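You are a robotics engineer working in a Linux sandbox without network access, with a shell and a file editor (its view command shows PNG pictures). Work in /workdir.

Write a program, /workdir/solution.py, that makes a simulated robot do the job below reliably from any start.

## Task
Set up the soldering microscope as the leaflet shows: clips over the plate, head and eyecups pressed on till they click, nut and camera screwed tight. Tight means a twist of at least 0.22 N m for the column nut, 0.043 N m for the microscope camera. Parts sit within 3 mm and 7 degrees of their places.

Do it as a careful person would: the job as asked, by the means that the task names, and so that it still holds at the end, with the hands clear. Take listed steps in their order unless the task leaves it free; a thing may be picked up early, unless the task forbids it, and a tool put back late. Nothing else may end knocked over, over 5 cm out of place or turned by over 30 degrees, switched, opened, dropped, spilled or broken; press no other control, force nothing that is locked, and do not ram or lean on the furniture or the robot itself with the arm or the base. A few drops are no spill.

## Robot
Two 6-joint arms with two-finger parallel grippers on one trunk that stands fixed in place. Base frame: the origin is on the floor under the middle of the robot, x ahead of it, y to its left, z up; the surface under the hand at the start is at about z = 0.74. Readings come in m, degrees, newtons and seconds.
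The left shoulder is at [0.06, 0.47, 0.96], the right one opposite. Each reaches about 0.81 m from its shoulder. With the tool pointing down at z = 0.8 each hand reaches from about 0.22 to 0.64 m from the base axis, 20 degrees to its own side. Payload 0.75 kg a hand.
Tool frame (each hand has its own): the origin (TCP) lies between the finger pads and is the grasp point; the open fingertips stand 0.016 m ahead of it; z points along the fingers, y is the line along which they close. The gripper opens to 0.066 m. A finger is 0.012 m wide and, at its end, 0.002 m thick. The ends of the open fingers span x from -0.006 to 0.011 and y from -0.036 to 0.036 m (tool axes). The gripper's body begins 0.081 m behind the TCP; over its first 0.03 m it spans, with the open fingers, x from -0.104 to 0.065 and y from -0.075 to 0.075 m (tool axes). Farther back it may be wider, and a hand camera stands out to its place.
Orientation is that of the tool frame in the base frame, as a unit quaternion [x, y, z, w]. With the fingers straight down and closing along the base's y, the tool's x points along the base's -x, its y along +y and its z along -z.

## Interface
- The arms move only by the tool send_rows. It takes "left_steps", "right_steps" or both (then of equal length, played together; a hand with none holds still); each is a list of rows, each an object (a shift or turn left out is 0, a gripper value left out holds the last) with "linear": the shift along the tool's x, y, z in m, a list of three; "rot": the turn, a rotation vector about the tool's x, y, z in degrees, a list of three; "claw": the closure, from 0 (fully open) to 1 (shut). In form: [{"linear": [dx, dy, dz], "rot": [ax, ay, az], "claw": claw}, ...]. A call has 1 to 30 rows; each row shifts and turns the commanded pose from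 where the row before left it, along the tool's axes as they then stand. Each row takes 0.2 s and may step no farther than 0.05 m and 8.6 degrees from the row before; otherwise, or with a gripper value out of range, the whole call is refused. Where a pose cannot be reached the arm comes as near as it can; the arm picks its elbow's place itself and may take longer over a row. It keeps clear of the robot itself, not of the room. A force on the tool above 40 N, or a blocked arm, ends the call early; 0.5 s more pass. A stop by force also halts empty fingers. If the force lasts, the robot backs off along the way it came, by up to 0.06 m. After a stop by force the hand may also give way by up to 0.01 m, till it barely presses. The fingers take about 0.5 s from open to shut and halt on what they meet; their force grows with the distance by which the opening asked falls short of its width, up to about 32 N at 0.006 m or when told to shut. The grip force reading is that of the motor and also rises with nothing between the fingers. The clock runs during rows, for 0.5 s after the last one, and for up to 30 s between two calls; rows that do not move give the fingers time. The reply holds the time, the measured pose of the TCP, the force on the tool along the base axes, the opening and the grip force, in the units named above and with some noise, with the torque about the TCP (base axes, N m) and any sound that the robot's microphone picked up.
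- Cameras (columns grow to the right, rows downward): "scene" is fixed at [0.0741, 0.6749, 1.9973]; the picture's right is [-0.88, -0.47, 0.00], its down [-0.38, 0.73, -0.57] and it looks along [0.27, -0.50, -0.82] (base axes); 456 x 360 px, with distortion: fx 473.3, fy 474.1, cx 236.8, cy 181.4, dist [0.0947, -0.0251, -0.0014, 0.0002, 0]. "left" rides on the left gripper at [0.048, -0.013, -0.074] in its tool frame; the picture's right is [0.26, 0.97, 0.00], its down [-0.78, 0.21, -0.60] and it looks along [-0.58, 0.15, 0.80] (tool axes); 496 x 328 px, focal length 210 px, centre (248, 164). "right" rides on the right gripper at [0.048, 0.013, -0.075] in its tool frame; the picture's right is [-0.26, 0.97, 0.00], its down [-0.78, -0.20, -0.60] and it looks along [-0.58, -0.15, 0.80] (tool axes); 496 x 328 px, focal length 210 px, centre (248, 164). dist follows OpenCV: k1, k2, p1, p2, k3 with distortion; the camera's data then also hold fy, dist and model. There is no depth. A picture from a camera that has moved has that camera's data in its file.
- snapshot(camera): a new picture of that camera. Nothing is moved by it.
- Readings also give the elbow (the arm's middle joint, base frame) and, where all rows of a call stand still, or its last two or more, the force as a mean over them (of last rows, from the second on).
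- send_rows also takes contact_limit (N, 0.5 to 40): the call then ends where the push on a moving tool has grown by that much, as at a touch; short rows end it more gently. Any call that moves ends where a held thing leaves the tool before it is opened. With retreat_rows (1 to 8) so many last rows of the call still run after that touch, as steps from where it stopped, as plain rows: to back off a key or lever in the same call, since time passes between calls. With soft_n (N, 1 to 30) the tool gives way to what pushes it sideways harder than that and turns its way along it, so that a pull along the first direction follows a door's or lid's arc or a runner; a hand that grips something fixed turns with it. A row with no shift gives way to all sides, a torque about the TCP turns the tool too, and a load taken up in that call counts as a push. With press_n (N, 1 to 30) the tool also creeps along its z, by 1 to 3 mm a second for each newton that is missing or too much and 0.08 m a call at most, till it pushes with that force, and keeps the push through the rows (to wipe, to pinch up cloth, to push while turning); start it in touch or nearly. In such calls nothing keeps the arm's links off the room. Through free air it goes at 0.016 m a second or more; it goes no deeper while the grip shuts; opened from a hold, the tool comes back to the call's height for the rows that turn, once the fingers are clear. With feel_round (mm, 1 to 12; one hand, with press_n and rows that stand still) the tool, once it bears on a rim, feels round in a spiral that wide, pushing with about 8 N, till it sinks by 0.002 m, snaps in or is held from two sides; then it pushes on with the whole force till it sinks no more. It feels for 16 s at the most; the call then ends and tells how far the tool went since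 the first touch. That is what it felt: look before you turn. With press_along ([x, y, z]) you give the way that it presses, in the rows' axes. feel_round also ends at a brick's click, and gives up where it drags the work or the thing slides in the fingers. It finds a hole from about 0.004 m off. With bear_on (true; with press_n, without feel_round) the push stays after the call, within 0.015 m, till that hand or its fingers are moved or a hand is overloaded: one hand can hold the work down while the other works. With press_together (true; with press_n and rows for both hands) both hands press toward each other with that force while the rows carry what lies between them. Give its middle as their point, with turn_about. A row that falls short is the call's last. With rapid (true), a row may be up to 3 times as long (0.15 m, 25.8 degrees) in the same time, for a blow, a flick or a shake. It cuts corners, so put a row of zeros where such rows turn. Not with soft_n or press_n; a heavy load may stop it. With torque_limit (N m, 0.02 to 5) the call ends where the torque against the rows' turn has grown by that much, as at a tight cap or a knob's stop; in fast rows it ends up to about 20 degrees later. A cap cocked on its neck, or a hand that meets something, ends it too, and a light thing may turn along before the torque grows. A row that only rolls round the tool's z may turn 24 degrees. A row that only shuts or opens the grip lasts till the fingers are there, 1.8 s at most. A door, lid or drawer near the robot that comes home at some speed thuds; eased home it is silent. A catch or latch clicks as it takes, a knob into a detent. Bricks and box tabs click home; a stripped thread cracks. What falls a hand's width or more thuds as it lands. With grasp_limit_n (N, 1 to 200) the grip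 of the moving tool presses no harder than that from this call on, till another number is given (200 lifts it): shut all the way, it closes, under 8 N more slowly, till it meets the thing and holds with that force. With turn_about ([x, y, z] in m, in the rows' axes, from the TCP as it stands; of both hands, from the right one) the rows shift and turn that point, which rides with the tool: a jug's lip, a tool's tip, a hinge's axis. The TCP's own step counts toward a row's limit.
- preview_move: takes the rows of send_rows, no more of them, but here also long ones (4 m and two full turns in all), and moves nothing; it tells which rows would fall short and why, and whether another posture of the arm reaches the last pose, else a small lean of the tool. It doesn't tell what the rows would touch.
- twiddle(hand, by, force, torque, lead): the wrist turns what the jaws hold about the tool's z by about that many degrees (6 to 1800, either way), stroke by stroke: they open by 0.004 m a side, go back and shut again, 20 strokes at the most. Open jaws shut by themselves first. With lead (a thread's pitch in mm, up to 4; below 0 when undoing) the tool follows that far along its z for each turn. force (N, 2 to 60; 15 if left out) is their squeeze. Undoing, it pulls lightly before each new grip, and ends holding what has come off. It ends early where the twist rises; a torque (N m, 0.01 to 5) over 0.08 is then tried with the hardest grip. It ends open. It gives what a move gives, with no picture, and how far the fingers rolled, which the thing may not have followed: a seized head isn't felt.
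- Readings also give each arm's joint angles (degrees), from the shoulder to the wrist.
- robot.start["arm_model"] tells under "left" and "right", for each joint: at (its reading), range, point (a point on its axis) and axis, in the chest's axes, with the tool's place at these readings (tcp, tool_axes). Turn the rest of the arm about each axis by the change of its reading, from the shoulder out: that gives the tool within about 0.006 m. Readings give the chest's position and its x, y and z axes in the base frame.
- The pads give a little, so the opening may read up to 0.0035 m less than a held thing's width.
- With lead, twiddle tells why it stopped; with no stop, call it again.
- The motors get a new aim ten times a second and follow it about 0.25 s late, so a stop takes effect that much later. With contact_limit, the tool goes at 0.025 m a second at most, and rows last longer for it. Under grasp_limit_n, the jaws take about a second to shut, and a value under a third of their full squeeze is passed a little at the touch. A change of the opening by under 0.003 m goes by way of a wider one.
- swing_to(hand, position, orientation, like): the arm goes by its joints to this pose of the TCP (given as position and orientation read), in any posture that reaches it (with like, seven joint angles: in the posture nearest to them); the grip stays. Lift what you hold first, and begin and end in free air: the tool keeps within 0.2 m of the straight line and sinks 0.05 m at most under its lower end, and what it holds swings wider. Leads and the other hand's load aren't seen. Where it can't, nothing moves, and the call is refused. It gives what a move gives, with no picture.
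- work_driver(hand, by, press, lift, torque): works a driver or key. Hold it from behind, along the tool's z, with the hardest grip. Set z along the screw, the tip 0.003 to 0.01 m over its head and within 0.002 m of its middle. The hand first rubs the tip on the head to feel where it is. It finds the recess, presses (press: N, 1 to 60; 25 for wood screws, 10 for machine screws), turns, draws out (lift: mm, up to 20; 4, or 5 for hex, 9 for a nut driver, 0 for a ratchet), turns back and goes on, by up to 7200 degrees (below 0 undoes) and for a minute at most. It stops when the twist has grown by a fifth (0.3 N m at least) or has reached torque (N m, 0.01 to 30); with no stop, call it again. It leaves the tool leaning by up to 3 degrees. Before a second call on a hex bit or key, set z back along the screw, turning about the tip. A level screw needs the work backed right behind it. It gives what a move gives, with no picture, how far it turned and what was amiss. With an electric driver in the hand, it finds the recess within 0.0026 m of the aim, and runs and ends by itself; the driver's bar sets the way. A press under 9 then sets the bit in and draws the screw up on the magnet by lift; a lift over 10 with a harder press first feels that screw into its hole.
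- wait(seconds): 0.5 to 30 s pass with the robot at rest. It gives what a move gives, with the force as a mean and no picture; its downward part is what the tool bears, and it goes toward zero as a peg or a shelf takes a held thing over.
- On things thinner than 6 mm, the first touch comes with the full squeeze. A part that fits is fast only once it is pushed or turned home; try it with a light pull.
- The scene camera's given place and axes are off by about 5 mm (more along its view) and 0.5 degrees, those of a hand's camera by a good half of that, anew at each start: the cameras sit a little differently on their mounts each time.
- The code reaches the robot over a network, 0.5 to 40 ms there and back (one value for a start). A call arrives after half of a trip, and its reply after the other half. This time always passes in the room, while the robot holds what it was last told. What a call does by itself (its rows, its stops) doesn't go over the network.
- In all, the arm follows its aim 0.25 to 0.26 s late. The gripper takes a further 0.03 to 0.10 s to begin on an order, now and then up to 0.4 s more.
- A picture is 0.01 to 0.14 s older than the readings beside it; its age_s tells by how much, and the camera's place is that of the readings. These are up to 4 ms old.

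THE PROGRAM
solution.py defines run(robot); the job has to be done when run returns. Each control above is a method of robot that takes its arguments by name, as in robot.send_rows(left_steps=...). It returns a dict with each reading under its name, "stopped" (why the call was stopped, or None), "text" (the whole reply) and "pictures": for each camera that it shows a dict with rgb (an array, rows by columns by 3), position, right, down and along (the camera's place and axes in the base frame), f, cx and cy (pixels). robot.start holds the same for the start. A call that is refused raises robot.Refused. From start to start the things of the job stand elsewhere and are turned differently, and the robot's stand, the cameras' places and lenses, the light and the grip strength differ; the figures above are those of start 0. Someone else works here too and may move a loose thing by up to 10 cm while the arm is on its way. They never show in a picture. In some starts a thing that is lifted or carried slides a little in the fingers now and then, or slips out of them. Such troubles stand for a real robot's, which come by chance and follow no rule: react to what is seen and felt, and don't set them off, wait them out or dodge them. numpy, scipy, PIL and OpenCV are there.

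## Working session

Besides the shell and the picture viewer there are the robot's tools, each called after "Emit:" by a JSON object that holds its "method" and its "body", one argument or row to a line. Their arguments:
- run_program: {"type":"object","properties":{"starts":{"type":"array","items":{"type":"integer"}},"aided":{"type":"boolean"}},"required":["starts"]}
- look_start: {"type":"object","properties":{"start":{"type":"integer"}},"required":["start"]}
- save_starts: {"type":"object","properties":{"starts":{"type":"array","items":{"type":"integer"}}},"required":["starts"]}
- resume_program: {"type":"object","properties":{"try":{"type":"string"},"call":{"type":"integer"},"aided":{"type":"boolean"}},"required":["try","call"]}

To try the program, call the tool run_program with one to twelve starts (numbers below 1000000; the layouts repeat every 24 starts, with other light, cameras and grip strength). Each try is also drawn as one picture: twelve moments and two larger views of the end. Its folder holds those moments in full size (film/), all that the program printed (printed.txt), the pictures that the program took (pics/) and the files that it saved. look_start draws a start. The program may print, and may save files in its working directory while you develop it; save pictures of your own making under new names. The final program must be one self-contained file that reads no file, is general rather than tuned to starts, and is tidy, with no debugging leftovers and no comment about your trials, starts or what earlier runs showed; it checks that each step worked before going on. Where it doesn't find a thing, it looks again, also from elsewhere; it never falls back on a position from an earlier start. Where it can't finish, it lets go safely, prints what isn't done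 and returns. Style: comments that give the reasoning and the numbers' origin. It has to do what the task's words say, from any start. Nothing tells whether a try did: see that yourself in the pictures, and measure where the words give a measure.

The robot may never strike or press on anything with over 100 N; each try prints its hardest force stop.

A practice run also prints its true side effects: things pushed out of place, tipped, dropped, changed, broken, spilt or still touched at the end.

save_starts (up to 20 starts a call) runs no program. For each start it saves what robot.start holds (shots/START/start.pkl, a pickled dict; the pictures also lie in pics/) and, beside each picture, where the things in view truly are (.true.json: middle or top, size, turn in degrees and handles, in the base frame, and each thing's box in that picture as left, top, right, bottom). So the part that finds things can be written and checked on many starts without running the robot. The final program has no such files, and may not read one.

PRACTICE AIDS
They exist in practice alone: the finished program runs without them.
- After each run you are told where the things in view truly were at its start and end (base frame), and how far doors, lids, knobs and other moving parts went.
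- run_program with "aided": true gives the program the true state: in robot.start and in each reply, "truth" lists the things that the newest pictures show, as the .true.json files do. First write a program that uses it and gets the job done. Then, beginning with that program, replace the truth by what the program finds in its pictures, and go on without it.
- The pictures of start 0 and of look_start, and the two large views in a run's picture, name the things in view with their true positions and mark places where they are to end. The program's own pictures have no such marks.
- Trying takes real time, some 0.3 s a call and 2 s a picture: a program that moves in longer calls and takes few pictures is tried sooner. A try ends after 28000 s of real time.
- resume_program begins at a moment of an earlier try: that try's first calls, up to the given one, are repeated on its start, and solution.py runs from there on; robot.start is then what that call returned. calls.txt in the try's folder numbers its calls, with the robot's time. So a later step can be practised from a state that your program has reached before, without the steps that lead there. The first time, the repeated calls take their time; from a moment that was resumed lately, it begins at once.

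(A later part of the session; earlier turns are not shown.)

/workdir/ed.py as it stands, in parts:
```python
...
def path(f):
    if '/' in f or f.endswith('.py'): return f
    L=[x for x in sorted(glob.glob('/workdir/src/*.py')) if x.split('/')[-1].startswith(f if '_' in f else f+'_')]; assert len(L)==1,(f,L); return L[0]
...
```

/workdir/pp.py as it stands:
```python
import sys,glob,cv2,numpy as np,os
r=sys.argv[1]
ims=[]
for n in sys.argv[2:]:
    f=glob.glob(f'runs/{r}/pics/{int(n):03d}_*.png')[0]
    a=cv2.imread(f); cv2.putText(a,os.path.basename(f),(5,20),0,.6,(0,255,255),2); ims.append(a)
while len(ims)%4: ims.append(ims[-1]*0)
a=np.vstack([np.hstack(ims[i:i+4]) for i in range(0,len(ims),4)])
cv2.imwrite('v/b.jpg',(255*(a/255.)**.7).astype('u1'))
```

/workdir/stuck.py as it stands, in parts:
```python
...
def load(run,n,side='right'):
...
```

Emit:
{"method": "run_program", "body": {
  "starts": [177,180,181,182,183,184,185,186,187,188,189,190]
}}

```text
start 177: the program ran to its end; ended at 1343 s after 938 calls; force stops 0; side effects: none; picture: runs/071_start177/film.png
truly, at the start (base frame, m): stage plate middle [0.32, 0.216, 0.753], turned 93.0 degrees; stage clip middle [0.261, 0.13, 0.753], turned -94.0 degrees; stage clip middle [0.515, 0.468, 0.745], turned 95.0 degrees; long spacer middle [0.468, 0.17, 0.785], turned 166.0 degrees; focus arm middle [0.444, 0.286, 0.773], turned -90.0 degrees; red collar middle [0.4, 0.187, 0.754], turned -154.0 degrees; ring light middle [0.303, 0.49, 0.754], turned -147.0 degrees; zoom body middle [0.605, 0.014, 0.785], turned -46.0 degrees; eyepiece middle [0.523, -0.307, 0.773], turned 89.0 degrees; camera adapter middle [0.432, -0.085, 0.776], turned 168.0 degrees; column nut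 middle [0.493, 0.41, 0.756], turned -116.0 degrees; microscope head middle [0.649, -0.214, 0.776], turned -162.0 degrees; eyecup middle [0.483, -0.148, 0.756], turned -118.0 degrees; eyecup middle [0.641, -0.076, 0.748], turned -69.0 degrees; microscope camera middle [0.469, -0.238, 0.769], turned 2.0 degrees; microscope stand middle [0.392, 0.051, 0.84], turned -90.0 degrees
truly, at the end (base frame, m): stage plate middle [0.354, 0.05, 0.773], turned 83.0 degrees; stage clip middle [0.371, 0.083, 0.776], turned -26.0 degrees; stage clip middle [0.37, 0.016, 0.776], turned -154.0 degrees; long spacer middle [0.458, 0.049, 0.819], turned -90.0 degrees; focus arm middle [0.4, 0.049, 0.882], turned -90.0 degrees; red collar middle [0.459, 0.049, 0.913], turned 0.0 degrees; ring light middle [0.352, 0.05, 0.865], turned -179.0 degrees; zoom body middle [0.358, 0.05, 0.891], turned -92.0 degrees; eyepiece middle [0.319, 0.018, 0.996], turned 153.0 degrees; eyepiece middle [0.317, 0.08, 0.996], turned -137.0 degrees; camera adapter middle [0.363, 0.05, 0.994], turned -26.0 degrees; column nut middle [0.459, 0.049, 0.927], turned 135.0 degrees; microscope head middle [0.343, 0.05, 0.964], turned -89.0 degrees; eyecup middle [0.304, 0.08, 1.019], turned -119.0 degrees; eyecup middle [0.306, 0.018, 1.019], turned 48.0 degrees; microscope camera middle [0.363, 0.05, 1.038], turned 91.0 degrees
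The microscope is set up.

start 180: the program ran to its end; ended at 1345 s after 947 calls; force stops 0; side effects: none; picture: runs/071_start180/film.png
truly, at the start (base frame, m): stage plate middle [0.27, 0.193, 0.753], turned -42.0 degrees; stage clip middle [0.348, 0.326, 0.753], turned 89.0 degrees; stage clip middle [0.267, 0.351, 0.753], turned 164.0 degrees; long spacer middle [0.602, -0.092, 0.757], turned 178.0 degrees; focus arm middle [0.444, 0.236, 0.773], turned -90.0 degrees; red collar middle [0.28, 0.442, 0.746], turned -108.0 degrees; ring light middle [0.382, 0.437, 0.754], turned -159.0 degrees; zoom body middle [0.426, -0.16, 0.793], turned 16.0 degrees; eyepiece middle [0.323, -0.164, 0.773], turned -16.0 degrees; eyepiece middle [0.577, -0.25, 0.765], turned -47.0 degrees; camera adapter middle [0.386, -0.443, 0.768], turned 85.0 degrees; column nut middle [0.499, 0.366, 0.756], turned 166.0 degrees; microscope head middle [0.445, -0.287, 0.784], turned 100.0 degrees; eyecup middle [0.251, -0.134, 0.756], turned -2.0 degrees; eyecup middle [0.546, -0.003, 0.753], turned -162.0 degrees; microscope camera middle [0.284, -0.332, 0.769], turned 80.0 degrees
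truly, at the end (base frame, m): stage plate middle [0.354, 0.001, 0.773], turned 40.0 degrees; stage clip middle [0.371, 0.035, 0.776], turned -26.0 degrees; long spacer middle [0.459, 0.002, 0.819], turned -180.0 degrees; focus arm middle [0.401, 0.002, 0.882], turned -90.0 degrees; red collar middle [0.459, 0.002, 0.913], turned 0.0 degrees; ring light middle [0.353, 0.003, 0.865], turned -150.0 degrees; zoom body middle [0.36, 0.003, 0.891], turned -93.0 degrees; eyepiece middle [0.32, 0.036, 0.996], turned 15.0 degrees; eyepiece middle [0.318, -0.026, 0.996], turned 65.0 degrees; camera adapter middle [0.364, 0.003, 0.994], turned -165.0 degrees; column nut middle [0.459, 0.002, 0.927], turned 94.0 degrees; microscope head middle [0.345, 0.004, 0.964], turned -92.0 degrees; eyecup middle [0.305, -0.026, 1.019], turned -81.0 degrees; eyecup middle [0.307, 0.036, 1.019], turned -86.0 degrees; microscope camera middle [0.364, 0.003, 1.038], turned 92.0 degrees
Trying again: there is no room for the fingers beside the stage clip.
Trying again: the stage clip does not go in.
Trying again: there is no room for the fingers beside the stage clip.
The microscope is set up.

start 181: the program ran to its end; ended at 1199 s after 601 calls; force stops 0; side effects: none; picture: runs/071_start181/film.png
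truly, at the start (base frame, m): stage plate middle [0.25, 0.339, 0.753], turned -118.0 degrees; stage clip middle [0.204, 0.454, 0.753], turned -71.0 degrees; stage clip middle [0.432, 0.319, 0.753], turned 126.0 degrees; long spacer middle [0.523, 0.205, 0.777], turned 147.0 degrees; focus arm middle [0.394, 0.386, 0.773], turned -90.0 degrees; red collar middle [0.433, 0.606, 0.746], turned 34.0 degrees; ring light middle [0.458, 0.466, 0.762], turned -91.0 degrees; zoom body middle [0.558, 0.017, 0.785], turned 50.0 degrees; eyepiece middle [0.308, -0.076, 0.773], turned 77.0 degrees; eyepiece middle [0.221, 0.027, 0.773], turned -105.0 degrees; camera adapter middle [0.29, 0.012, 0.776], turned -144.0 degrees; column nut middle [0.358, 0.588, 0.748], turned -3.0 degrees; microscope head middle [0.409, -0.131, 0.784], turned -86.0 degrees; eyecup middle [0.37, -0.214, 0.756], turned 168.0 degrees; eyecup middle [0.289, -0.199, 0.756], turned 165.0 degrees; microscope camera middle [0.568, -0.082, 0.761], turned -59.0 degrees
truly, at the end (base frame, m): stage plate middle [0.303, 0.151, 0.773], turned -155.0 degrees; long spacer middle [0.523, 0.205, 0.777], turned 147.0 degrees; focus arm middle [0.394, 0.386, 0.773], turned -90.0 degrees; red collar middle [0.433, 0.606, 0.746], turned 34.0 degrees; ring light middle [0.458, 0.466, 0.762], turned -91.0 degrees; zoom body middle [0.558, 0.017, 0.785], turned 50.0 degrees; eyepiece middle [0.308, -0.076, 0.773], turned 77.0 degrees; eyepiece middle [0.221, 0.027, 0.773], turned -105.0 degrees; camera adapter middle [0.29, 0.012, 0.776], turned -144.0 degrees; column nut middle [0.358, 0.588, 0.748], turned -3.0 degrees; microscope head middle [0.41, -0.131, 0.784], turned -86.0 degrees; eyecup middle [0.37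, -0.214, 0.756], turned 168.0 degrees; eyecup middle [0.289, -0.199, 0.756], turned 165.0 degrees
Trying again: the fingers do not get round the stage clip.
Trying again: the fingers missed the stage clip.
Trying again: there is no room for the fingers beside the stage clip.
Trying again: the stage clip is nowhere to be seen.
Trying again: the stage clip is nowhere to be seen.
Trying again: the stage clip is nowhere to be seen.
Trying again: the stage clip is nowhere to be seen.
Giving up: the stage clip cannot be brought to its place.
Not done: stage clip, long spacer, focus arm, red collar, column nut, ring light, zoom body, microscope head, eyepiece, eyepiece, eyecup, eyecup, camera adapter, microscope camera.

start 182: the program ran to its end; ended at 1747 s after 1159 calls; force stops 0; side effects: none; picture: runs/071_start182/film.png
truly, at the start (base frame, m): stage plate middle [0.266, 0.379, 0.753], turned -33.0 degrees; stage clip middle [0.254, 0.204, 0.757], turned 6.0 degrees; stage clip middle [0.293, 0.311, 0.753], turned -107.0 degrees; long spacer middle [0.376, 0.145, 0.785], turned -61.0 degrees; focus arm middle [0.444, 0.236, 0.773], turned -90.0 degrees; red collar middle [0.577, 0.031, 0.746], turned -112.0 degrees; ring light middle [0.388, 0.379, 0.762], turned 11.0 degrees; zoom body middle [0.599, -0.137, 0.785], turned 163.0 degrees; eyepiece middle [0.453, -0.14, 0.773], turned -145.0 degrees; eyepiece middle [0.474, -0.26, 0.773], turned -89.0 degrees; camera adapter middle [0.331, -0.211, 0.776], turned 167.0 degrees; column nut middle [0.513, 0.138, 0.756], turned 154.0 degrees; microscope head middle [0.455, -0.368, 0.784], turned -58.0 degrees; eyecup middle [0.383, -0.202, 0.756], turned 72.0 degrees; eyecup middle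 [0.67, -0.224, 0.748], turned 129.0 degrees; microscope camera middle [0.343, -0.378, 0.769], turned 80.0 degrees
truly, at the end (base frame, m): stage plate middle [0.352, 0.002, 0.773], turned -177.0 degrees; stage clip middle [0.368, -0.031, 0.776], turned -153.0 degrees; stage clip middle [0.368, 0.036, 0.776], turned -27.0 degrees; long spacer middle [0.457, 0.002, 0.819], turned -180.0 degrees; focus arm middle [0.399, 0.003, 0.882], turned -91.0 degrees; red collar middle [0.457, 0.002, 0.913], turned 89.0 degrees; ring light middle [0.351, 0.004, 0.865], turned 4.0 degrees; zoom body middle [0.357, 0.004, 0.891], turned -93.0 degrees; eyepiece middle [0.318, 0.037, 0.996], turned -175.0 degrees; eyepiece middle [0.315, -0.025, 0.996], turned -38.0 degrees; camera adapter middle [0.361, 0.004, 0.994], turned 170.0 degrees; column nut middle [0.457, 0.002, 0.927], turned 48.0 degrees; microscope head middle [0.342, 0.005, 0.964], turned -93.0 degrees; eyecup middle [0.305, 0.038, 1.019], turned 155.0 degrees; eyecup middle [0.302, -0.024, 1.019], turned -79.0 degrees; microscope camera middle [0.361, 0.004, 1.038], turned 91.0 degrees
Trying again: the left arm was stopped: stopped in row 13 (left hand): the held thing left the tool; the commanded pose is now the measured one.
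Trying again: the left arm was stopped: stopped in row 13 (left hand): the held thing left the tool; the commanded pose is now the measured one.
Trying again: the stage plate slipped out of the fingers.
Trying again: the left arm was stopped: stopped (left hand): the held thing left the tool; the commanded pose is now the measured one.
Trying again: something bars the way to the column nut.
Trying again: the right arm was stopped: stopped in row 4 (right hand): the held thing left the tool; the commanded pose is now the measured one.
The microscope is set up.

start 183: the program ran to its end; ended at 1511 s after 1033 calls; force stops 0; side effects: none; picture: runs/071_start183/film.png
truly, at the start (base frame, m): stage plate middle [0.321, 0.501, 0.75], turned -20.0 degrees; stage clip middle [0.488, 0.255, 0.753], turned 125.0 degrees; stage clip middle [0.231, 0.424, 0.745], turned 94.0 degrees; long spacer middle [0.325, 0.29, 0.785], turned -123.0 degrees; focus arm middle [0.444, 0.336, 0.773], turned -90.0 degrees; red collar middle [0.429, 0.254, 0.754], turned -42.0 degrees; ring light middle [0.402, 0.426, 0.762], turned -90.0 degrees; zoom body middle [0.615, -0.059, 0.766], turned -71.0 degrees; eyepiece middle [0.314, -0.065, 0.773], turned 12.0 degrees; eyepiece middle [0.318, -0.39, 0.755], turned 155.0 degrees; camera adapter middle [0.486, -0.183, 0.776], turned 146.0 degrees; column nut middle [0.492, 0.436, 0.756], turned -90.0 degrees; microscope head middle [0.607, -0.126, 0.776], turned -154.0 degrees; eyecup middle [0.243, 0.067, 0.755], turned 97.0 degrees; eyecup middle [0.566, 0.137, 0.748], turned -55.0 degrees; microscope camera middle [0.473, -0.275, 0.769], turned -139.0 degrees
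truly, at the end (base frame, m): stage plate middle [0.353, 0.101, 0.773], turned -106.0 degrees; stage clip middle [0.369, 0.067, 0.776], turned -154.0 degrees; focus arm middle [0.4, 0.1, 0.882], turned -90.0 degrees; red collar middle [0.458, 0.1, 0.913], turned -1.0 degrees; ring light middle [0.352, 0.101, 0.865], turned -122.0 degrees; zoom body middle [0.359, 0.102, 0.891], turned -93.0 degrees; eyepiece middle [0.319, 0.134, 0.996], turned -78.0 degrees; eyepiece middle [0.318, 0.072, 0.996], turned -101.0 degrees; camera adapter middle [0.363, 0.102, 0.994], turned -87.0 degrees; column nut middle [0.458, 0.1, 0.927], turned 78.0 degrees; microscope head middle [0.344, 0.102, 0.964], turned -91.0 degrees; eyecup middle [0.306, 0.134, 1.019], turned 99.0 degrees; eyecup middle [0.305, 0.072, 1.019], turned -155.0 degrees; microscope camera middle [0.363, 0.102, 1.038], turned -89.0 degrees
Trying again: the zoom body lies otherwise than it seemed to.
The microscope is set up.

start 184: the program ran to its end; ended at 1506 s after 1007 calls; force stops 0; side effects: none; picture: runs/071_start184/film.png
truly, at the start (base frame, m): stage plate middle [0.265, 0.019, 0.753], turned 118.0 degrees; stage clip middle [0.512, 0.239, 0.745], turned -104.0 degrees; stage clip middle [0.278, 0.118, 0.753], turned 126.0 degrees; long spacer middle [0.599, -0.175, 0.757], turned 81.0 degrees; focus arm middle [0.444, 0.036, 0.773], turned -90.0 degrees; red collar middle [0.543, -0.232, 0.752], turned 175.0 degrees; ring light middle [0.44, 0.243, 0.754], turned 179.0 degrees; zoom body middle [0.449, -0.056, 0.793], turned 44.0 degrees; eyepiece middle [0.41, -0.321, 0.773], turned -73.0 degrees; eyepiece middle [0.354, -0.463, 0.773], turned 74.0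 degrees; camera adapter middle [0.267, -0.554, 0.776], turned 48.0 degrees; microscope head middle [0.423, -0.572, 0.784], turned 4.0 degrees; eyecup middle [0.596, -0.401, 0.748], turned 137.0 degrees; eyecup middle [0.409, -0.45, 0.756], turned -2.0 degrees; microscope camera middle [0.577, -0.56, 0.761], turned 22.0 degrees; folded teal t-shirt middle [0.422, 0.581, 0.769], turned -89.0 degrees
truly, at the end (base frame, m): stage plate middle [0.352, -0.198, 0.773], turned 90.0 degrees; stage clip middle [0.369, -0.232, 0.776], turned -153.0 degrees; stage clip middle [0.368, -0.164, 0.776], turned -29.0 degrees; long spacer middle [0.457, -0.198, 0.819], turned 0.0 degrees; focus arm middle [0.399, -0.198, 0.882], turned -91.0 degrees; red collar middle [0.457, -0.199, 0.913], turned 179.0 degrees; ring light middle [0.351, -0.196, 0.865], turned 59.0 degrees; zoom body middle [0.357, -0.196, 0.891], turned -93.0 degrees; eyepiece middle [0.318, -0.163, 0.996], turned 39.0 degrees; eyepiece middle [0.316, -0.225, 0.996], turned 25.0 degrees; camera adapter middle [0.362, -0.196, 0.994], turned 149.0 degrees; column nut middle [0.457, -0.198, 0.927], turned 161.0 degrees; microscope head middle [0.342, -0.195, 0.964], turned -92.0 degrees; eyecup middle [0.303, -0.225, 1.019], turned 161.0 degrees; eyecup middle [0.305, -0.163, 1.019], turned 82.0 degrees; microscope camera middle [0.361, -0.196, 1.038], turned 90.0 degrees
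Trying again: the right arm was stopped: stopped in row 8 (right hand): the held thing left the tool; the commanded pose is now the measured one.
The microscope is set up.

start 185: the program ran to its end; ended at 1450 s after 1014 calls; force stops 0; side effects: none; picture: runs/071_start185/film.png
truly, at the start (base frame, m): stage plate middle [0.267, 0.151, 0.753], turned -168.0 degrees; stage clip middle [0.351, 0.302, 0.753], turned -89.0 degrees; stage clip middle [0.363, 0.116, 0.753], turned -32.0 degrees; long spacer middle [0.303, 0.445, 0.757], turned 38.0 degrees; focus arm middle [0.444, 0.236, 0.773], turned -90.0 degrees; red collar middle [0.427, -0.133, 0.754], turned 39.0 degrees; ring light middle [0.472, 0.348, 0.762], turned 160.0 degrees; zoom body middle [0.628, -0.149, 0.764], turned -90.0 degrees; eyepiece middle [0.311, -0.293, 0.773], turned -51.0 degrees; eyepiece middle [0.458, -0.195, 0.773], turned -132.0 degrees; camera adapter middle [0.262, -0.198, 0.776], turned -7.0 degrees; column nut middle [0.381, 0.459, 0.748], turned -31.0 degrees; microscope head middle [0.493, -0.341, 0.784], turned 149.0 degrees; eyecup middle [0.546, 0.023, 0.753], turned -147.0 degrees; eyecup middle [0.364, -0.354, 0.756], turned 73.0 degrees; microscope camera middle [0.358, -0.162, 0.769], turned -17.0 degrees
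truly, at the end (base frame, m): stage plate middle [0.353, 0.002, 0.773], turned -87.0 degrees; stage clip middle [0.37, 0.036, 0.776], turned -27.0 degrees; long spacer middle [0.458, 0.001, 0.819], turned 180.0 degrees; focus arm middle [0.4, 0.002, 0.882], turned -91.0 degrees; red collar middle [0.458, 0.002, 0.913], turned -1.0 degrees; ring light middle [0.353, 0.003, 0.865], turned 147.0 degrees; zoom body middle [0.359, 0.003, 0.891], turned -93.0 degrees; eyepiece middle [0.321, 0.037, 0.996], turned 7.0 degrees; eyepiece middle [0.316, -0.025, 0.996], turned -98.0 degrees; camera adapter middle [0.363, 0.003, 0.994], turned 163.0 degrees; column nut middle [0.458, 0.002, 0.927], turned -62.0 degrees; microscope head middle [0.344, 0.004, 0.964], turned -94.0 degrees; eyecup middle [0.308, 0.038, 1.019], turned 114.0 degrees; eyecup middle [0.303, -0.024, 1.019], turned 123.0 degrees; microscope camera middle [0.363, 0.003, 1.038], turned -92.0 degrees
Trying again: the fingers do not get round the column nut.
The microscope is set up.

start 186: the program ran to its end; ended at 1412 s after 971 calls; force stops 0; side effects: none; picture: runs/071_start186/film.png
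truly, at the start (base frame, m): stage plate middle [0.335, 0.189, 0.753], turned -75.0 degrees; stage clip middle [0.313, 0.259, 0.753], turned -53.0 degrees; stage clip middle [0.249, 0.318, 0.753], turned 16.0 degrees; long spacer middle [0.499, 0.5, 0.777], turned 113.0 degrees; focus arm middle [0.444, 0.286, 0.773], turned -90.0 degrees; red collar middle [0.443, 0.215, 0.754], turned 35.0 degrees; ring light middle [0.38, 0.442, 0.76], turned -159.0 degrees; zoom body middle [0.388, -0.082, 0.793], turned 72.0 degrees; eyepiece middle [0.32, -0.166, 0.773], turned -23.0 degrees; eyepiece middle [0.494, -0.319, 0.773], turned -4.0 degrees; camera adapter middle [0.27, -0.3, 0.776], turned 118.0 degrees; column nut middle [0.476, 0.414, 0.756], turned -133.0 degrees; microscope head middle [0.491, -0.195, 0.784], turned -7.0 degrees; eyecup middle [0.646, -0.082, 0.748], turned -66.0 degrees; eyecup middle [0.428, -0.309, 0.756], turned -144.0 degrees; microscope camera middle [0.337, -0.375, 0.76], turned -169.0 degrees
truly, at the end (base frame, m): stage plate middle [0.353, 0.051, 0.773], turned -88.0 degrees; stage clip middle [0.369, 0.085, 0.776], turned -28.0 degrees; long spacer middle [0.457, 0.05, 0.819], turned 90.0 degrees; focus arm middle [0.399, 0.051, 0.882], turned -91.0 degrees; red collar middle [0.458, 0.05, 0.913], turned -1.0 degrees; ring light middle [0.352, 0.051, 0.865], turned 134.0 degrees; zoom body middle [0.358, 0.052, 0.891], turned -92.0 degrees; eyepiece middle [0.319, 0.085, 0.996], turned 38.0 degrees; eyepiece middle [0.316, 0.023, 0.996], turned 52.0 degrees; camera adapter middle [0.362, 0.051, 0.994], turned -11.0 degrees; column nut middle [0.457, 0.05, 0.927], turned 22.0 degrees; microscope head middle [0.343, 0.052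, 0.964], turned -93.0 degrees; eyecup middle [0.303, 0.023, 1.019], turned 48.0 degrees; eyecup middle [0.306, 0.085, 1.019], turned -65.0 degrees; microscope camera middle [0.362, 0.051, 1.038], turned -89.0 degrees
Trying again: the fingers do not get round the column nut.
The microscope is set up.

start 187: the program ran to its end; ended at 1968 s after 1286 calls; force stops 0; side effects: none; picture: runs/071_start187/film.png
truly, at the start (base frame, m): stage plate middle [0.277, 0.035, 0.753], turned 117.0 degrees; stage clip middle [0.411, 0.081, 0.753], turned 178.0 degrees; long spacer middle [0.443, 0.031, 0.785], turned 152.0 degrees; focus arm middle [0.444, 0.136, 0.773], turned -90.0 degrees; red collar middle [0.368, 0.351, 0.746], turned 9.0 degrees; ring light middle [0.504, 0.31, 0.754], turned 143.0 degrees; zoom body middle [0.463, -0.339, 0.793], turned 143.0 degrees; eyepiece middle [0.343, -0.471, 0.773], turned 102.0 degrees; camera adapter middle [0.437, -0.525, 0.755], turned 180.0 degrees; column nut middle [0.29, 0.205, 0.756], turned 138.0 degrees; microscope head middle [0.641, -0.306, 0.776], turned 37.0 degrees; eyecup middle [0.288, -0.469, 0.756], turned 122.0 degrees; eyecup middle [0.384, -0.248, 0.756], turned 82.0 degrees; microscope camera middle [0.571, -0.184, 0.761], turned -8.0 degrees; microscope stand middle [0.392, -0.099, 0.84], turned -90.0 degrees; microscope board middle [0.392, -0.099, 0.751], turned -90.0 degrees
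truly, at the end (base frame, m): long spacer middle [0.459, -0.097, 0.819], turned 90.0 degrees; focus arm middle [0.4, -0.097, 0.882], turned -91.0 degrees; red collar middle [0.459, -0.097, 0.913], turned 89.0 degrees; ring light middle [0.354, -0.096, 0.865], turned 151.0 degrees; zoom body middle [0.361, -0.095, 0.891], turned -93.0 degrees; eyepiece middle [0.32, -0.125, 0.996], turned 99.0 degrees; eyepiece middle [0.321, -0.064, 0.996], turned 177.0 degrees; camera adapter middle [0.365, -0.095, 0.994], turned 124.0 degrees; column nut middle [0.458, -0.097, 0.927], turned 130.0 degrees; microscope head middle [0.346, -0.095, 0.964], turned -91.0 degrees; eyecup middle [0.307, -0.125, 1.019], turned 136.0 degrees; eyecup middle [0.308, -0.063, 1.019], turned 104.0 degrees; microscope camera middle [0.365, -0.095, 1.038], turned 90.0 degrees
Trying again: the fingers missed the stage plate.
Trying again: the stage clip is not in its place.
Trying again: the stage clip is not where it was.
Trying again: the fingers missed the stage clip.
Trying again: something bars the way to the microscope head.
Trying again: the right arm was stopped: stopped in row 10 (right hand): the held thing left the tool; the commanded pose is now the measured one.
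Trying again: the right arm was stopped: stopped in row 9 (right hand): the held thing left the tool; the commanded pose is now the measured one.
Trying again: the camera adapter sticks.
Trying again: the fingers do not get round the microscope camera.
The microscope is set up.

start 188: the program ran to its end; ended at 1482 s after 1004 calls; force stops 0; side effects: none; picture: runs/071_start188/film.png
truly, at the start (base frame, m): stage plate middle [0.291, -0.054, 0.753], turned 110.0 degrees; stage clip middle [0.527, 0.143, 0.753], turned -87.0 degrees; stage clip middle [0.353, 0.02, 0.753], turned -45.0 degrees; long spacer middle [0.509, -0.311, 0.785], turned 3.0 degrees; focus arm middle [0.46, 0.031, 0.773], turned 100.0 degrees; red collar middle [0.322, -0.322, 0.754], turned 72.0 degrees; ring light middle [0.313, 0.19, 0.76], turned 113.0 degrees; zoom body middle [0.579, -0.187, 0.785], turned -178.0 degrees; eyepiece middle [0.331, -0.692, 0.755], turned -1.0 degrees; eyepiece middle [0.323, -0.384, 0.773], turned -87.0 degrees; camera adapter middle [0.531, -0.572, 0.776], turned 35.0 degrees; column nut middle [0.456, 0.185, 0.755], turned 29.0 degrees; microscope head middle [0.686, -0.363, 0.776], turned 168.0 degrees; eyecup middle [0.499, -0.088, 0.756], turned -178.0 degrees; eyecup middle [0.343, -0.441, 0.756], turned -38.0 degrees; microscope camera middle [0.386, -0.347, 0.769], turned -150.0 degrees
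truly, at the end (base frame, m): stage plate middle [0.352, -0.199, 0.773], turned 99.0 degrees; stage clip middle [0.369, -0.165, 0.776], turned -26.0 degrees; stage clip middle [0.369, -0.233, 0.776], turned -153.0 degrees; long spacer middle [0.457, -0.199, 0.819], turned -90.0 degrees; focus arm middle [0.399, -0.199, 0.882], turned -90.0 degrees; red collar middle [0.457, -0.199, 0.913], turned 180.0 degrees; ring light middle [0.352, -0.199, 0.865], turned -28.0 degrees; zoom body middle [0.358, -0.199, 0.891], turned -91.0 degrees; eyepiece middle [0.317, -0.23, 0.996], turned 74.0 degrees; eyepiece middle [0.318, -0.168, 0.996], turned -39.0 degrees; camera adapter middle [0.363, -0.199, 0.994], turned 130.0 degrees; column nut middle [0.457, -0.199, 0.927], turned 171.0 degrees; microscope head middle [0.343, -0.199, 0.964], turned -91.0 degrees; eyecup middle [0.305, -0.167, 1.019], turned -104.0 degrees; eyecup middle [0.304, -0.229, 1.019], turned 19.0 degrees; microscope camera middle [0.363, -0.199, 1.038], turned -89.0 degrees
Trying again: the fingers missed the stage plate.
Trying again: the right arm was stopped: stopped in row 29 (right hand): the held thing left the tool; the commanded pose is now the measured one.
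The microscope is set up.

start 189: the program ran to its end; ended at 1647 s after 1116 calls; force stops 0; side effects: none; picture: runs/071_start189/film.png
truly, at the start (base frame, m): stage plate middle [0.271, 0.173, 0.753], turned -123.0 degrees; stage clip middle [0.38, 0.428, 0.745], turned 129.0 degrees; stage clip middle [0.341, 0.346, 0.753], turned -174.0 degrees; long spacer middle [0.441, 0.306, 0.785], turned 88.0 degrees; focus arm middle [0.444, 0.236, 0.773], turned -90.0 degrees; red collar middle [0.362, 0.12, 0.754], turned 84.0 degrees; ring light middle [0.501, 0.404, 0.759], turned 5.0 degrees; zoom body middle [0.579, -0.038, 0.785], turned 63.0 degrees; eyepiece middle [0.394, -0.205, 0.773], turned 71.0 degrees; eyepiece middle [0.317, -0.453, 0.765], turned -30.0 degrees; camera adapter middle [0.312, -0.267, 0.776], turned -132.0 degrees; column nut middle [0.492, 0.336, 0.756], turned -90.0 degrees; microscope head middle [0.394, -0.4, 0.781], turned 94.0 degrees; eyecup middle [0.589, 0.046, 0.748], turned -127.0 degrees; eyecup middle [0.497, -0.384, 0.754], turned -78.0 degrees; microscope camera middle [0.607, -0.118, 0.761], turned -96.0 degrees
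truly, at the end (base frame, m): stage plate middle [0.353, 0.001, 0.773], turned -42.0 degrees; stage clip middle [0.37, 0.035, 0.776], turned -27.0 degrees; stage clip middle [0.37, -0.032, 0.776], turned -153.0 degrees; long spacer middle [0.458, 0.0, 0.819], turned 89.0 degrees; focus arm middle [0.4, 0.002, 0.882], turned -91.0 degrees; red collar middle [0.459, 0.0, 0.913], turned 89.0 degrees; ring light middle [0.353, 0.003, 0.865], turned -56.0 degrees; zoom body middle [0.359, 0.003, 0.891], turned -93.0 degrees; eyepiece middle [0.319, 0.035, 0.996], turned 118.0 degrees; eyepiece middle [0.317, -0.027, 0.996], turned -19.0 degrees; camera adapter middle [0.363, 0.003, 0.994], turned 61.0 degrees; column nut middle [0.458, 0.001, 0.927], turned -1.0 degrees; microscope head middle [0.344, 0.004, 0.964], turned -92.0 degrees; eyecup middle [0.306, 0.036, 1.019], turned 115.0 degrees; eyecup middle [0.304, -0.026, 1.019], turned 52.0 degrees; microscope camera middle [0.363, 0.003, 1.038], turned 91.0 degrees
Trying again: the stage clip lies otherwise than it seemed to.
Trying again: the stage clip lies otherwise than it seemed to.
Trying again: as it is held now, the stage clip leaves no room for the hand.
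Trying again: the fingers do not get round the stage clip.
Trying again: the red collar sticks.
The microscope is set up.

start 190: the program ran to its end; ended at 1434 s after 957 calls; force stops 0; side effects: none; picture: runs/071_start190/film.png
truly, at the start (base frame, m): stage plate middle [0.448, 0.19, 0.753], turned -103.0 degrees; stage clip middle [0.322, 0.386, 0.753], turned 58.0 degrees; stage clip middle [0.274, 0.188, 0.753], turned -88.0 degrees; long spacer middle [0.519, 0.064, 0.777], turned 129.0 degrees; focus arm middle [0.394, 0.286, 0.773], turned -90.0 degrees; red collar middle [0.387, 0.367, 0.754], turned 62.0 degrees; ring light middle [0.367, 0.484, 0.754], turned -118.0 degrees; zoom body middle [0.252, -0.303, 0.793], turned -3.0 degrees; eyepiece middle [0.584, -0.028, 0.765], turned -120.0 degrees; eyepiece middle [0.346, -0.273, 0.773], turned -157.0 degrees; camera adapter middle [0.237, -0.229, 0.776], turned -90.0 degrees; column nut middle [0.343, 0.2, 0.756], turned 7.0 degrees; microscope head middle [0.571, -0.178, 0.776], turned 94.0 degrees; eyecup middle [0.319, -0.067, 0.756], turned -150.0 degrees; eyecup middle [0.422, -0.317, 0.756], turned 172.0 degrees; microscope camera middle [0.287, -0.167, 0.769], turned -93.0 degrees
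truly, at the end (base frame, m): stage plate middle [0.302, 0.052, 0.773], turned -147.0 degrees; stage clip middle [0.319, 0.085, 0.776], turned -27.0 degrees; stage clip middle [0.319, 0.018, 0.776], turned -153.0 degrees; long spacer middle [0.407, 0.051, 0.819], turned 179.0 degrees; focus arm middle [0.349, 0.052, 0.882], turned -91.0 degrees; red collar middle [0.407, 0.051, 0.913], turned -1.0 degrees; ring light middle [0.302, 0.054, 0.865], turned -173.0 degrees; zoom body middle [0.309, 0.054, 0.891], turned -93.0 degrees; eyepiece middle [0.267, 0.024, 0.996], turned -18.0 degrees; eyepiece middle [0.269, 0.086, 0.996], turned -67.0 degrees; camera adapter middle [0.313, 0.054, 0.994], turned 161.0 degrees; column nut middle [0.407, 0.051, 0.927], turned 170.0 degrees; microscope head middle [0.294, 0.054, 0.964], turned -91.0 degrees; eyecup middle [0.256, 0.086, 1.019], turned -107.0 degrees; eyecup middle [0.254, 0.024, 1.019], turned -132.0 degrees; microscope camera middle [0.313, 0.054, 1.038], turned 91.0 degrees
The microscope is set up.
```

```bash
cd /workdir; cp solution.py good_071.py; cp -r src src_071; cmp solution.py runs/071_start190/solution.py && echo same; cat > t101.py <<'E'
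import cv2,numpy as np,glob,os
rows=[]
for r in (180,183,185,186,187):
    fs=sorted([f for f in glob.glob(f'runs/071_start{r}/pics/*.png') if 'scene' not in f],key=lambda s:int(os.path.basename(s).split('_')[0]))
    import json
    P={180:(.36,.001),183:(.36,.101),185:(.36,.002),186:(.36,.051),187:(.36,-.097)}[r]; C=[]
    for f in fs[len(fs)*45//100:]:
        d=json.load(open(f[:-3]+'json')); v=np.array([*P,.778])-d['position']; z=v@d['along']
        u,w=d['cx']+d['f']*(v@d['right'])/z,d['cy']+d['f']*(v@d['down'])/z
        if z<.03 or not(20<u<476 and 15<w<310): continue
        h=int(d['f']*.085/z); a=cv2.copyMakeBorder(cv2.imread(f),h,h,h,h,0)[int(w):int(w)+2*h,int(u):int(u)+2*h]; a=cv2.resize(a,(300,300),interpolation=cv2.INTER_CUBIC)
        b=a[70:230,70:230].astype(float); s=((b[...,0]>1.9*b[...,2]+5)&(b[...,0]>50)).mean()
        cv2.putText(a,f'{r} {os.path.basename(f)[:-4]}',(5,20),0,.6,(0,255,255),2); C.append((s,a))
    ims=[max((C[i] for i in c),key=lambda t:t[0])[1] for c in np.array_split(np.arange(len(C)),6)]
    rows.append(np.hstack(ims))
cv2.imwrite('v/a.jpg',(255*(np.vstack(rows)/255.)**.7).astype('u1'))
E
python t101.py; L=$(ls runs/071_start181/pics | grep png | sort -n | awk -F_ '$1>60 && $1<260{printf "%s ",$1}'); echo $L; python pp.py 071_start181 $(echo $L | tr ' ' '\n' | awk 'NR%3==0' | head -24)
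```

```text
same
063 065 068 070 073 077 079 082 084 086 089 091 093 096 102 104 106 112 114 120 123 125 130 134 139 141 147 152 154 156 160 166 168 178 182 184 188 192 197 199 205 208 210 216 220 223 228 230 240 242 254 255 257 258
```

View /workdir/v/a.jpg

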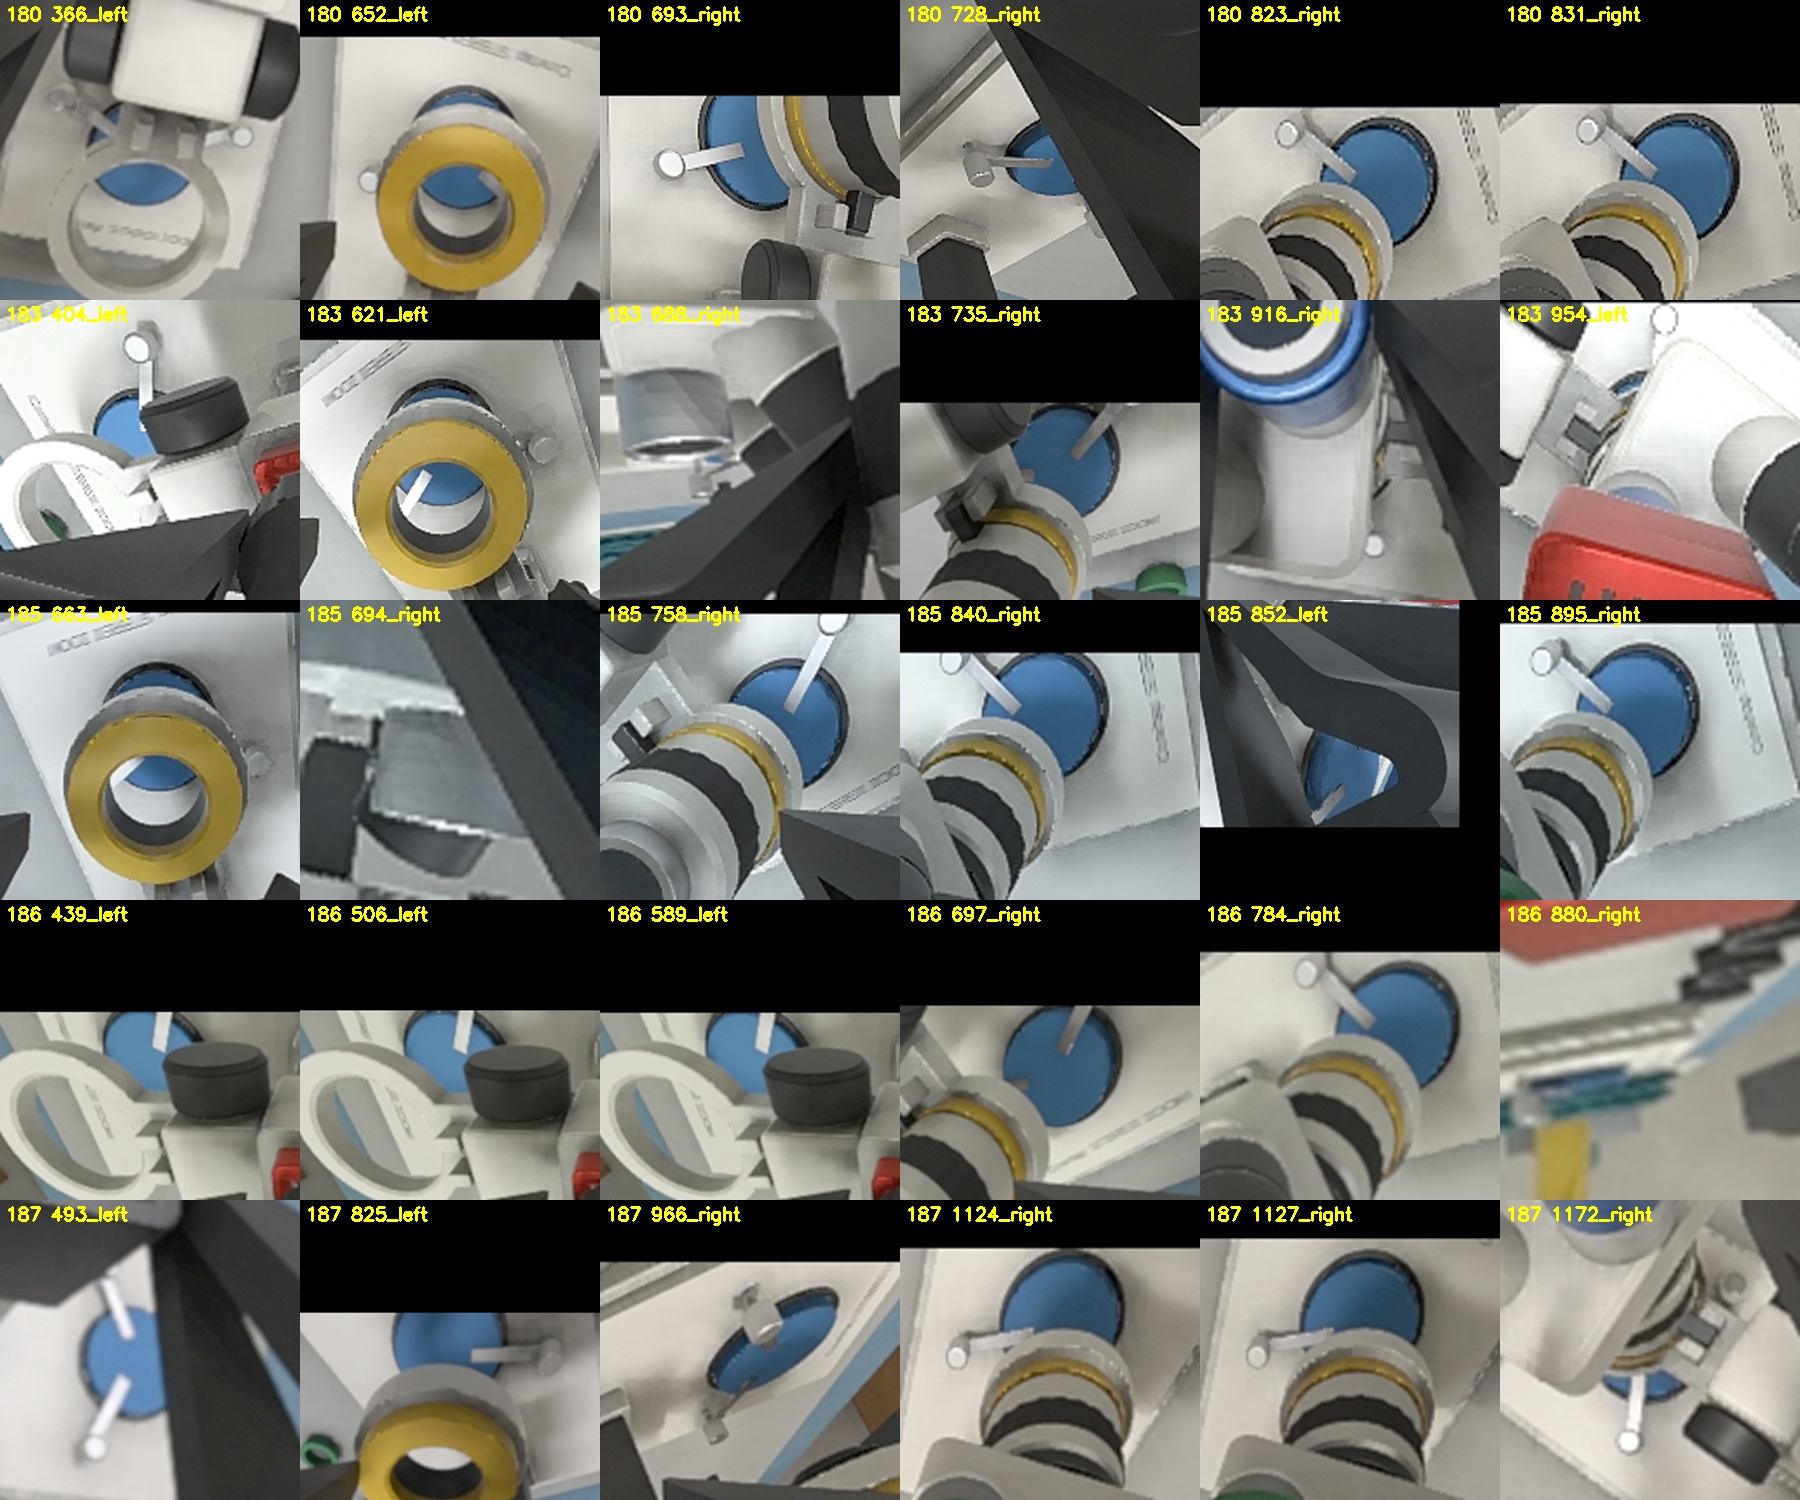

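View /workdir/v/b.jpg

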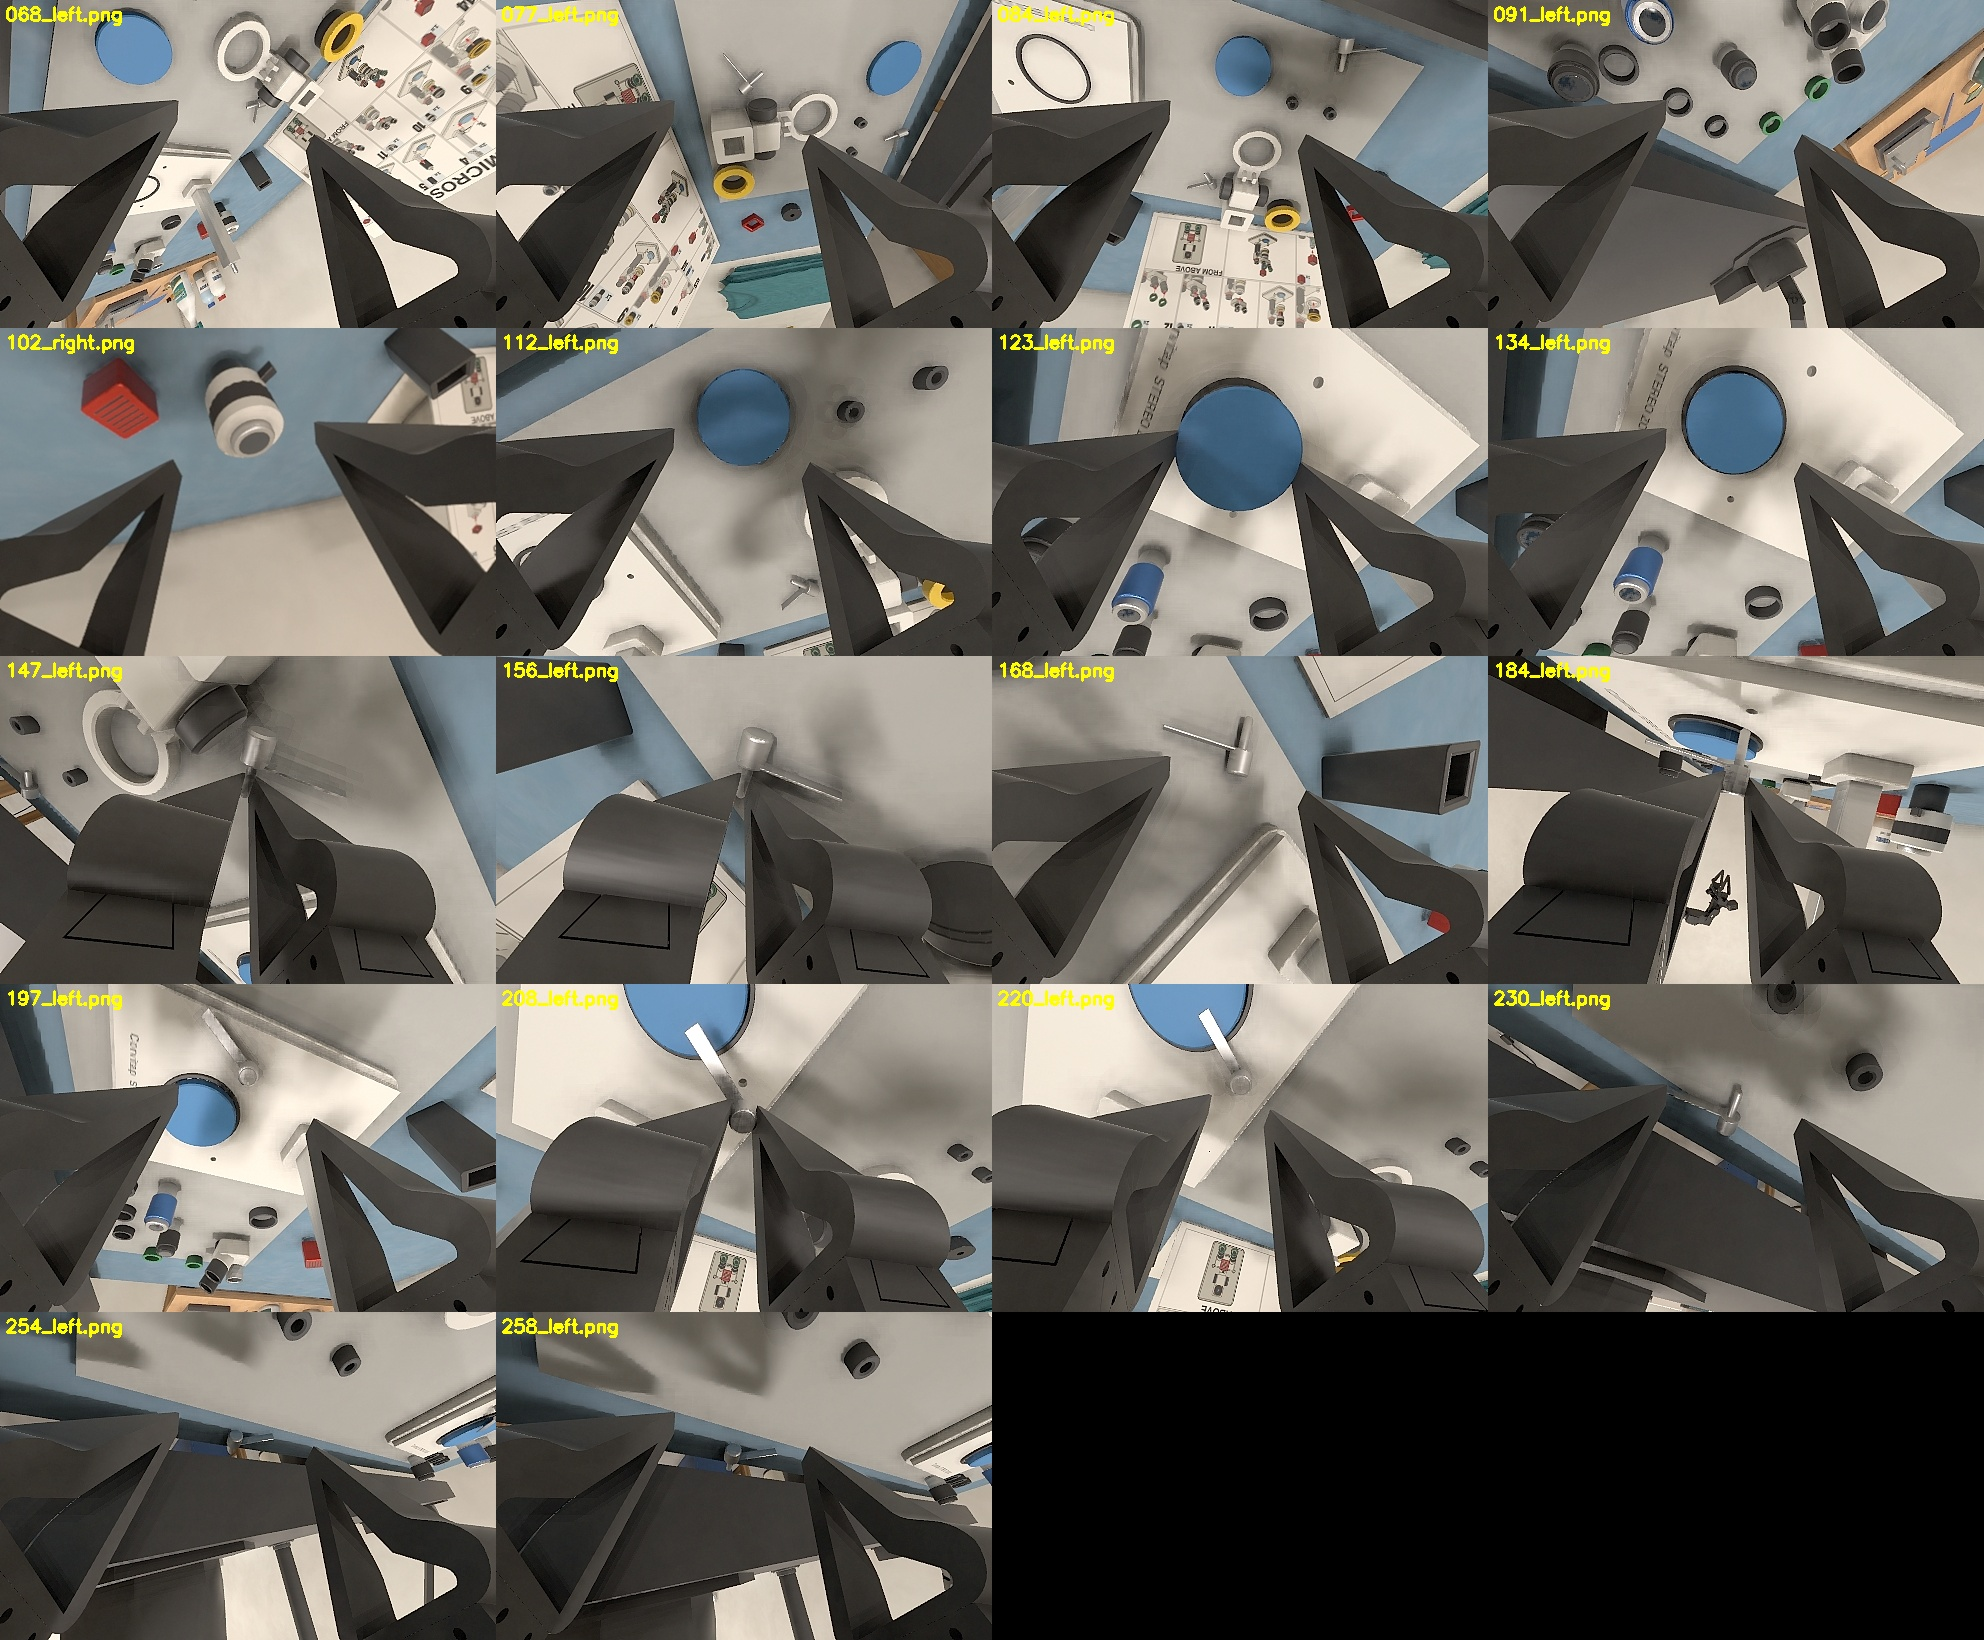

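```bash
cd /workdir && L=$(ls runs/071_start181/pics | grep png | sort -n | awk -F_ '$1>238{printf "%s\n",$1}' | head -20); python pp.py 071_start181 $L; grep -c -E "open\(|pickle|truth" solution.py
```

```text
0
```

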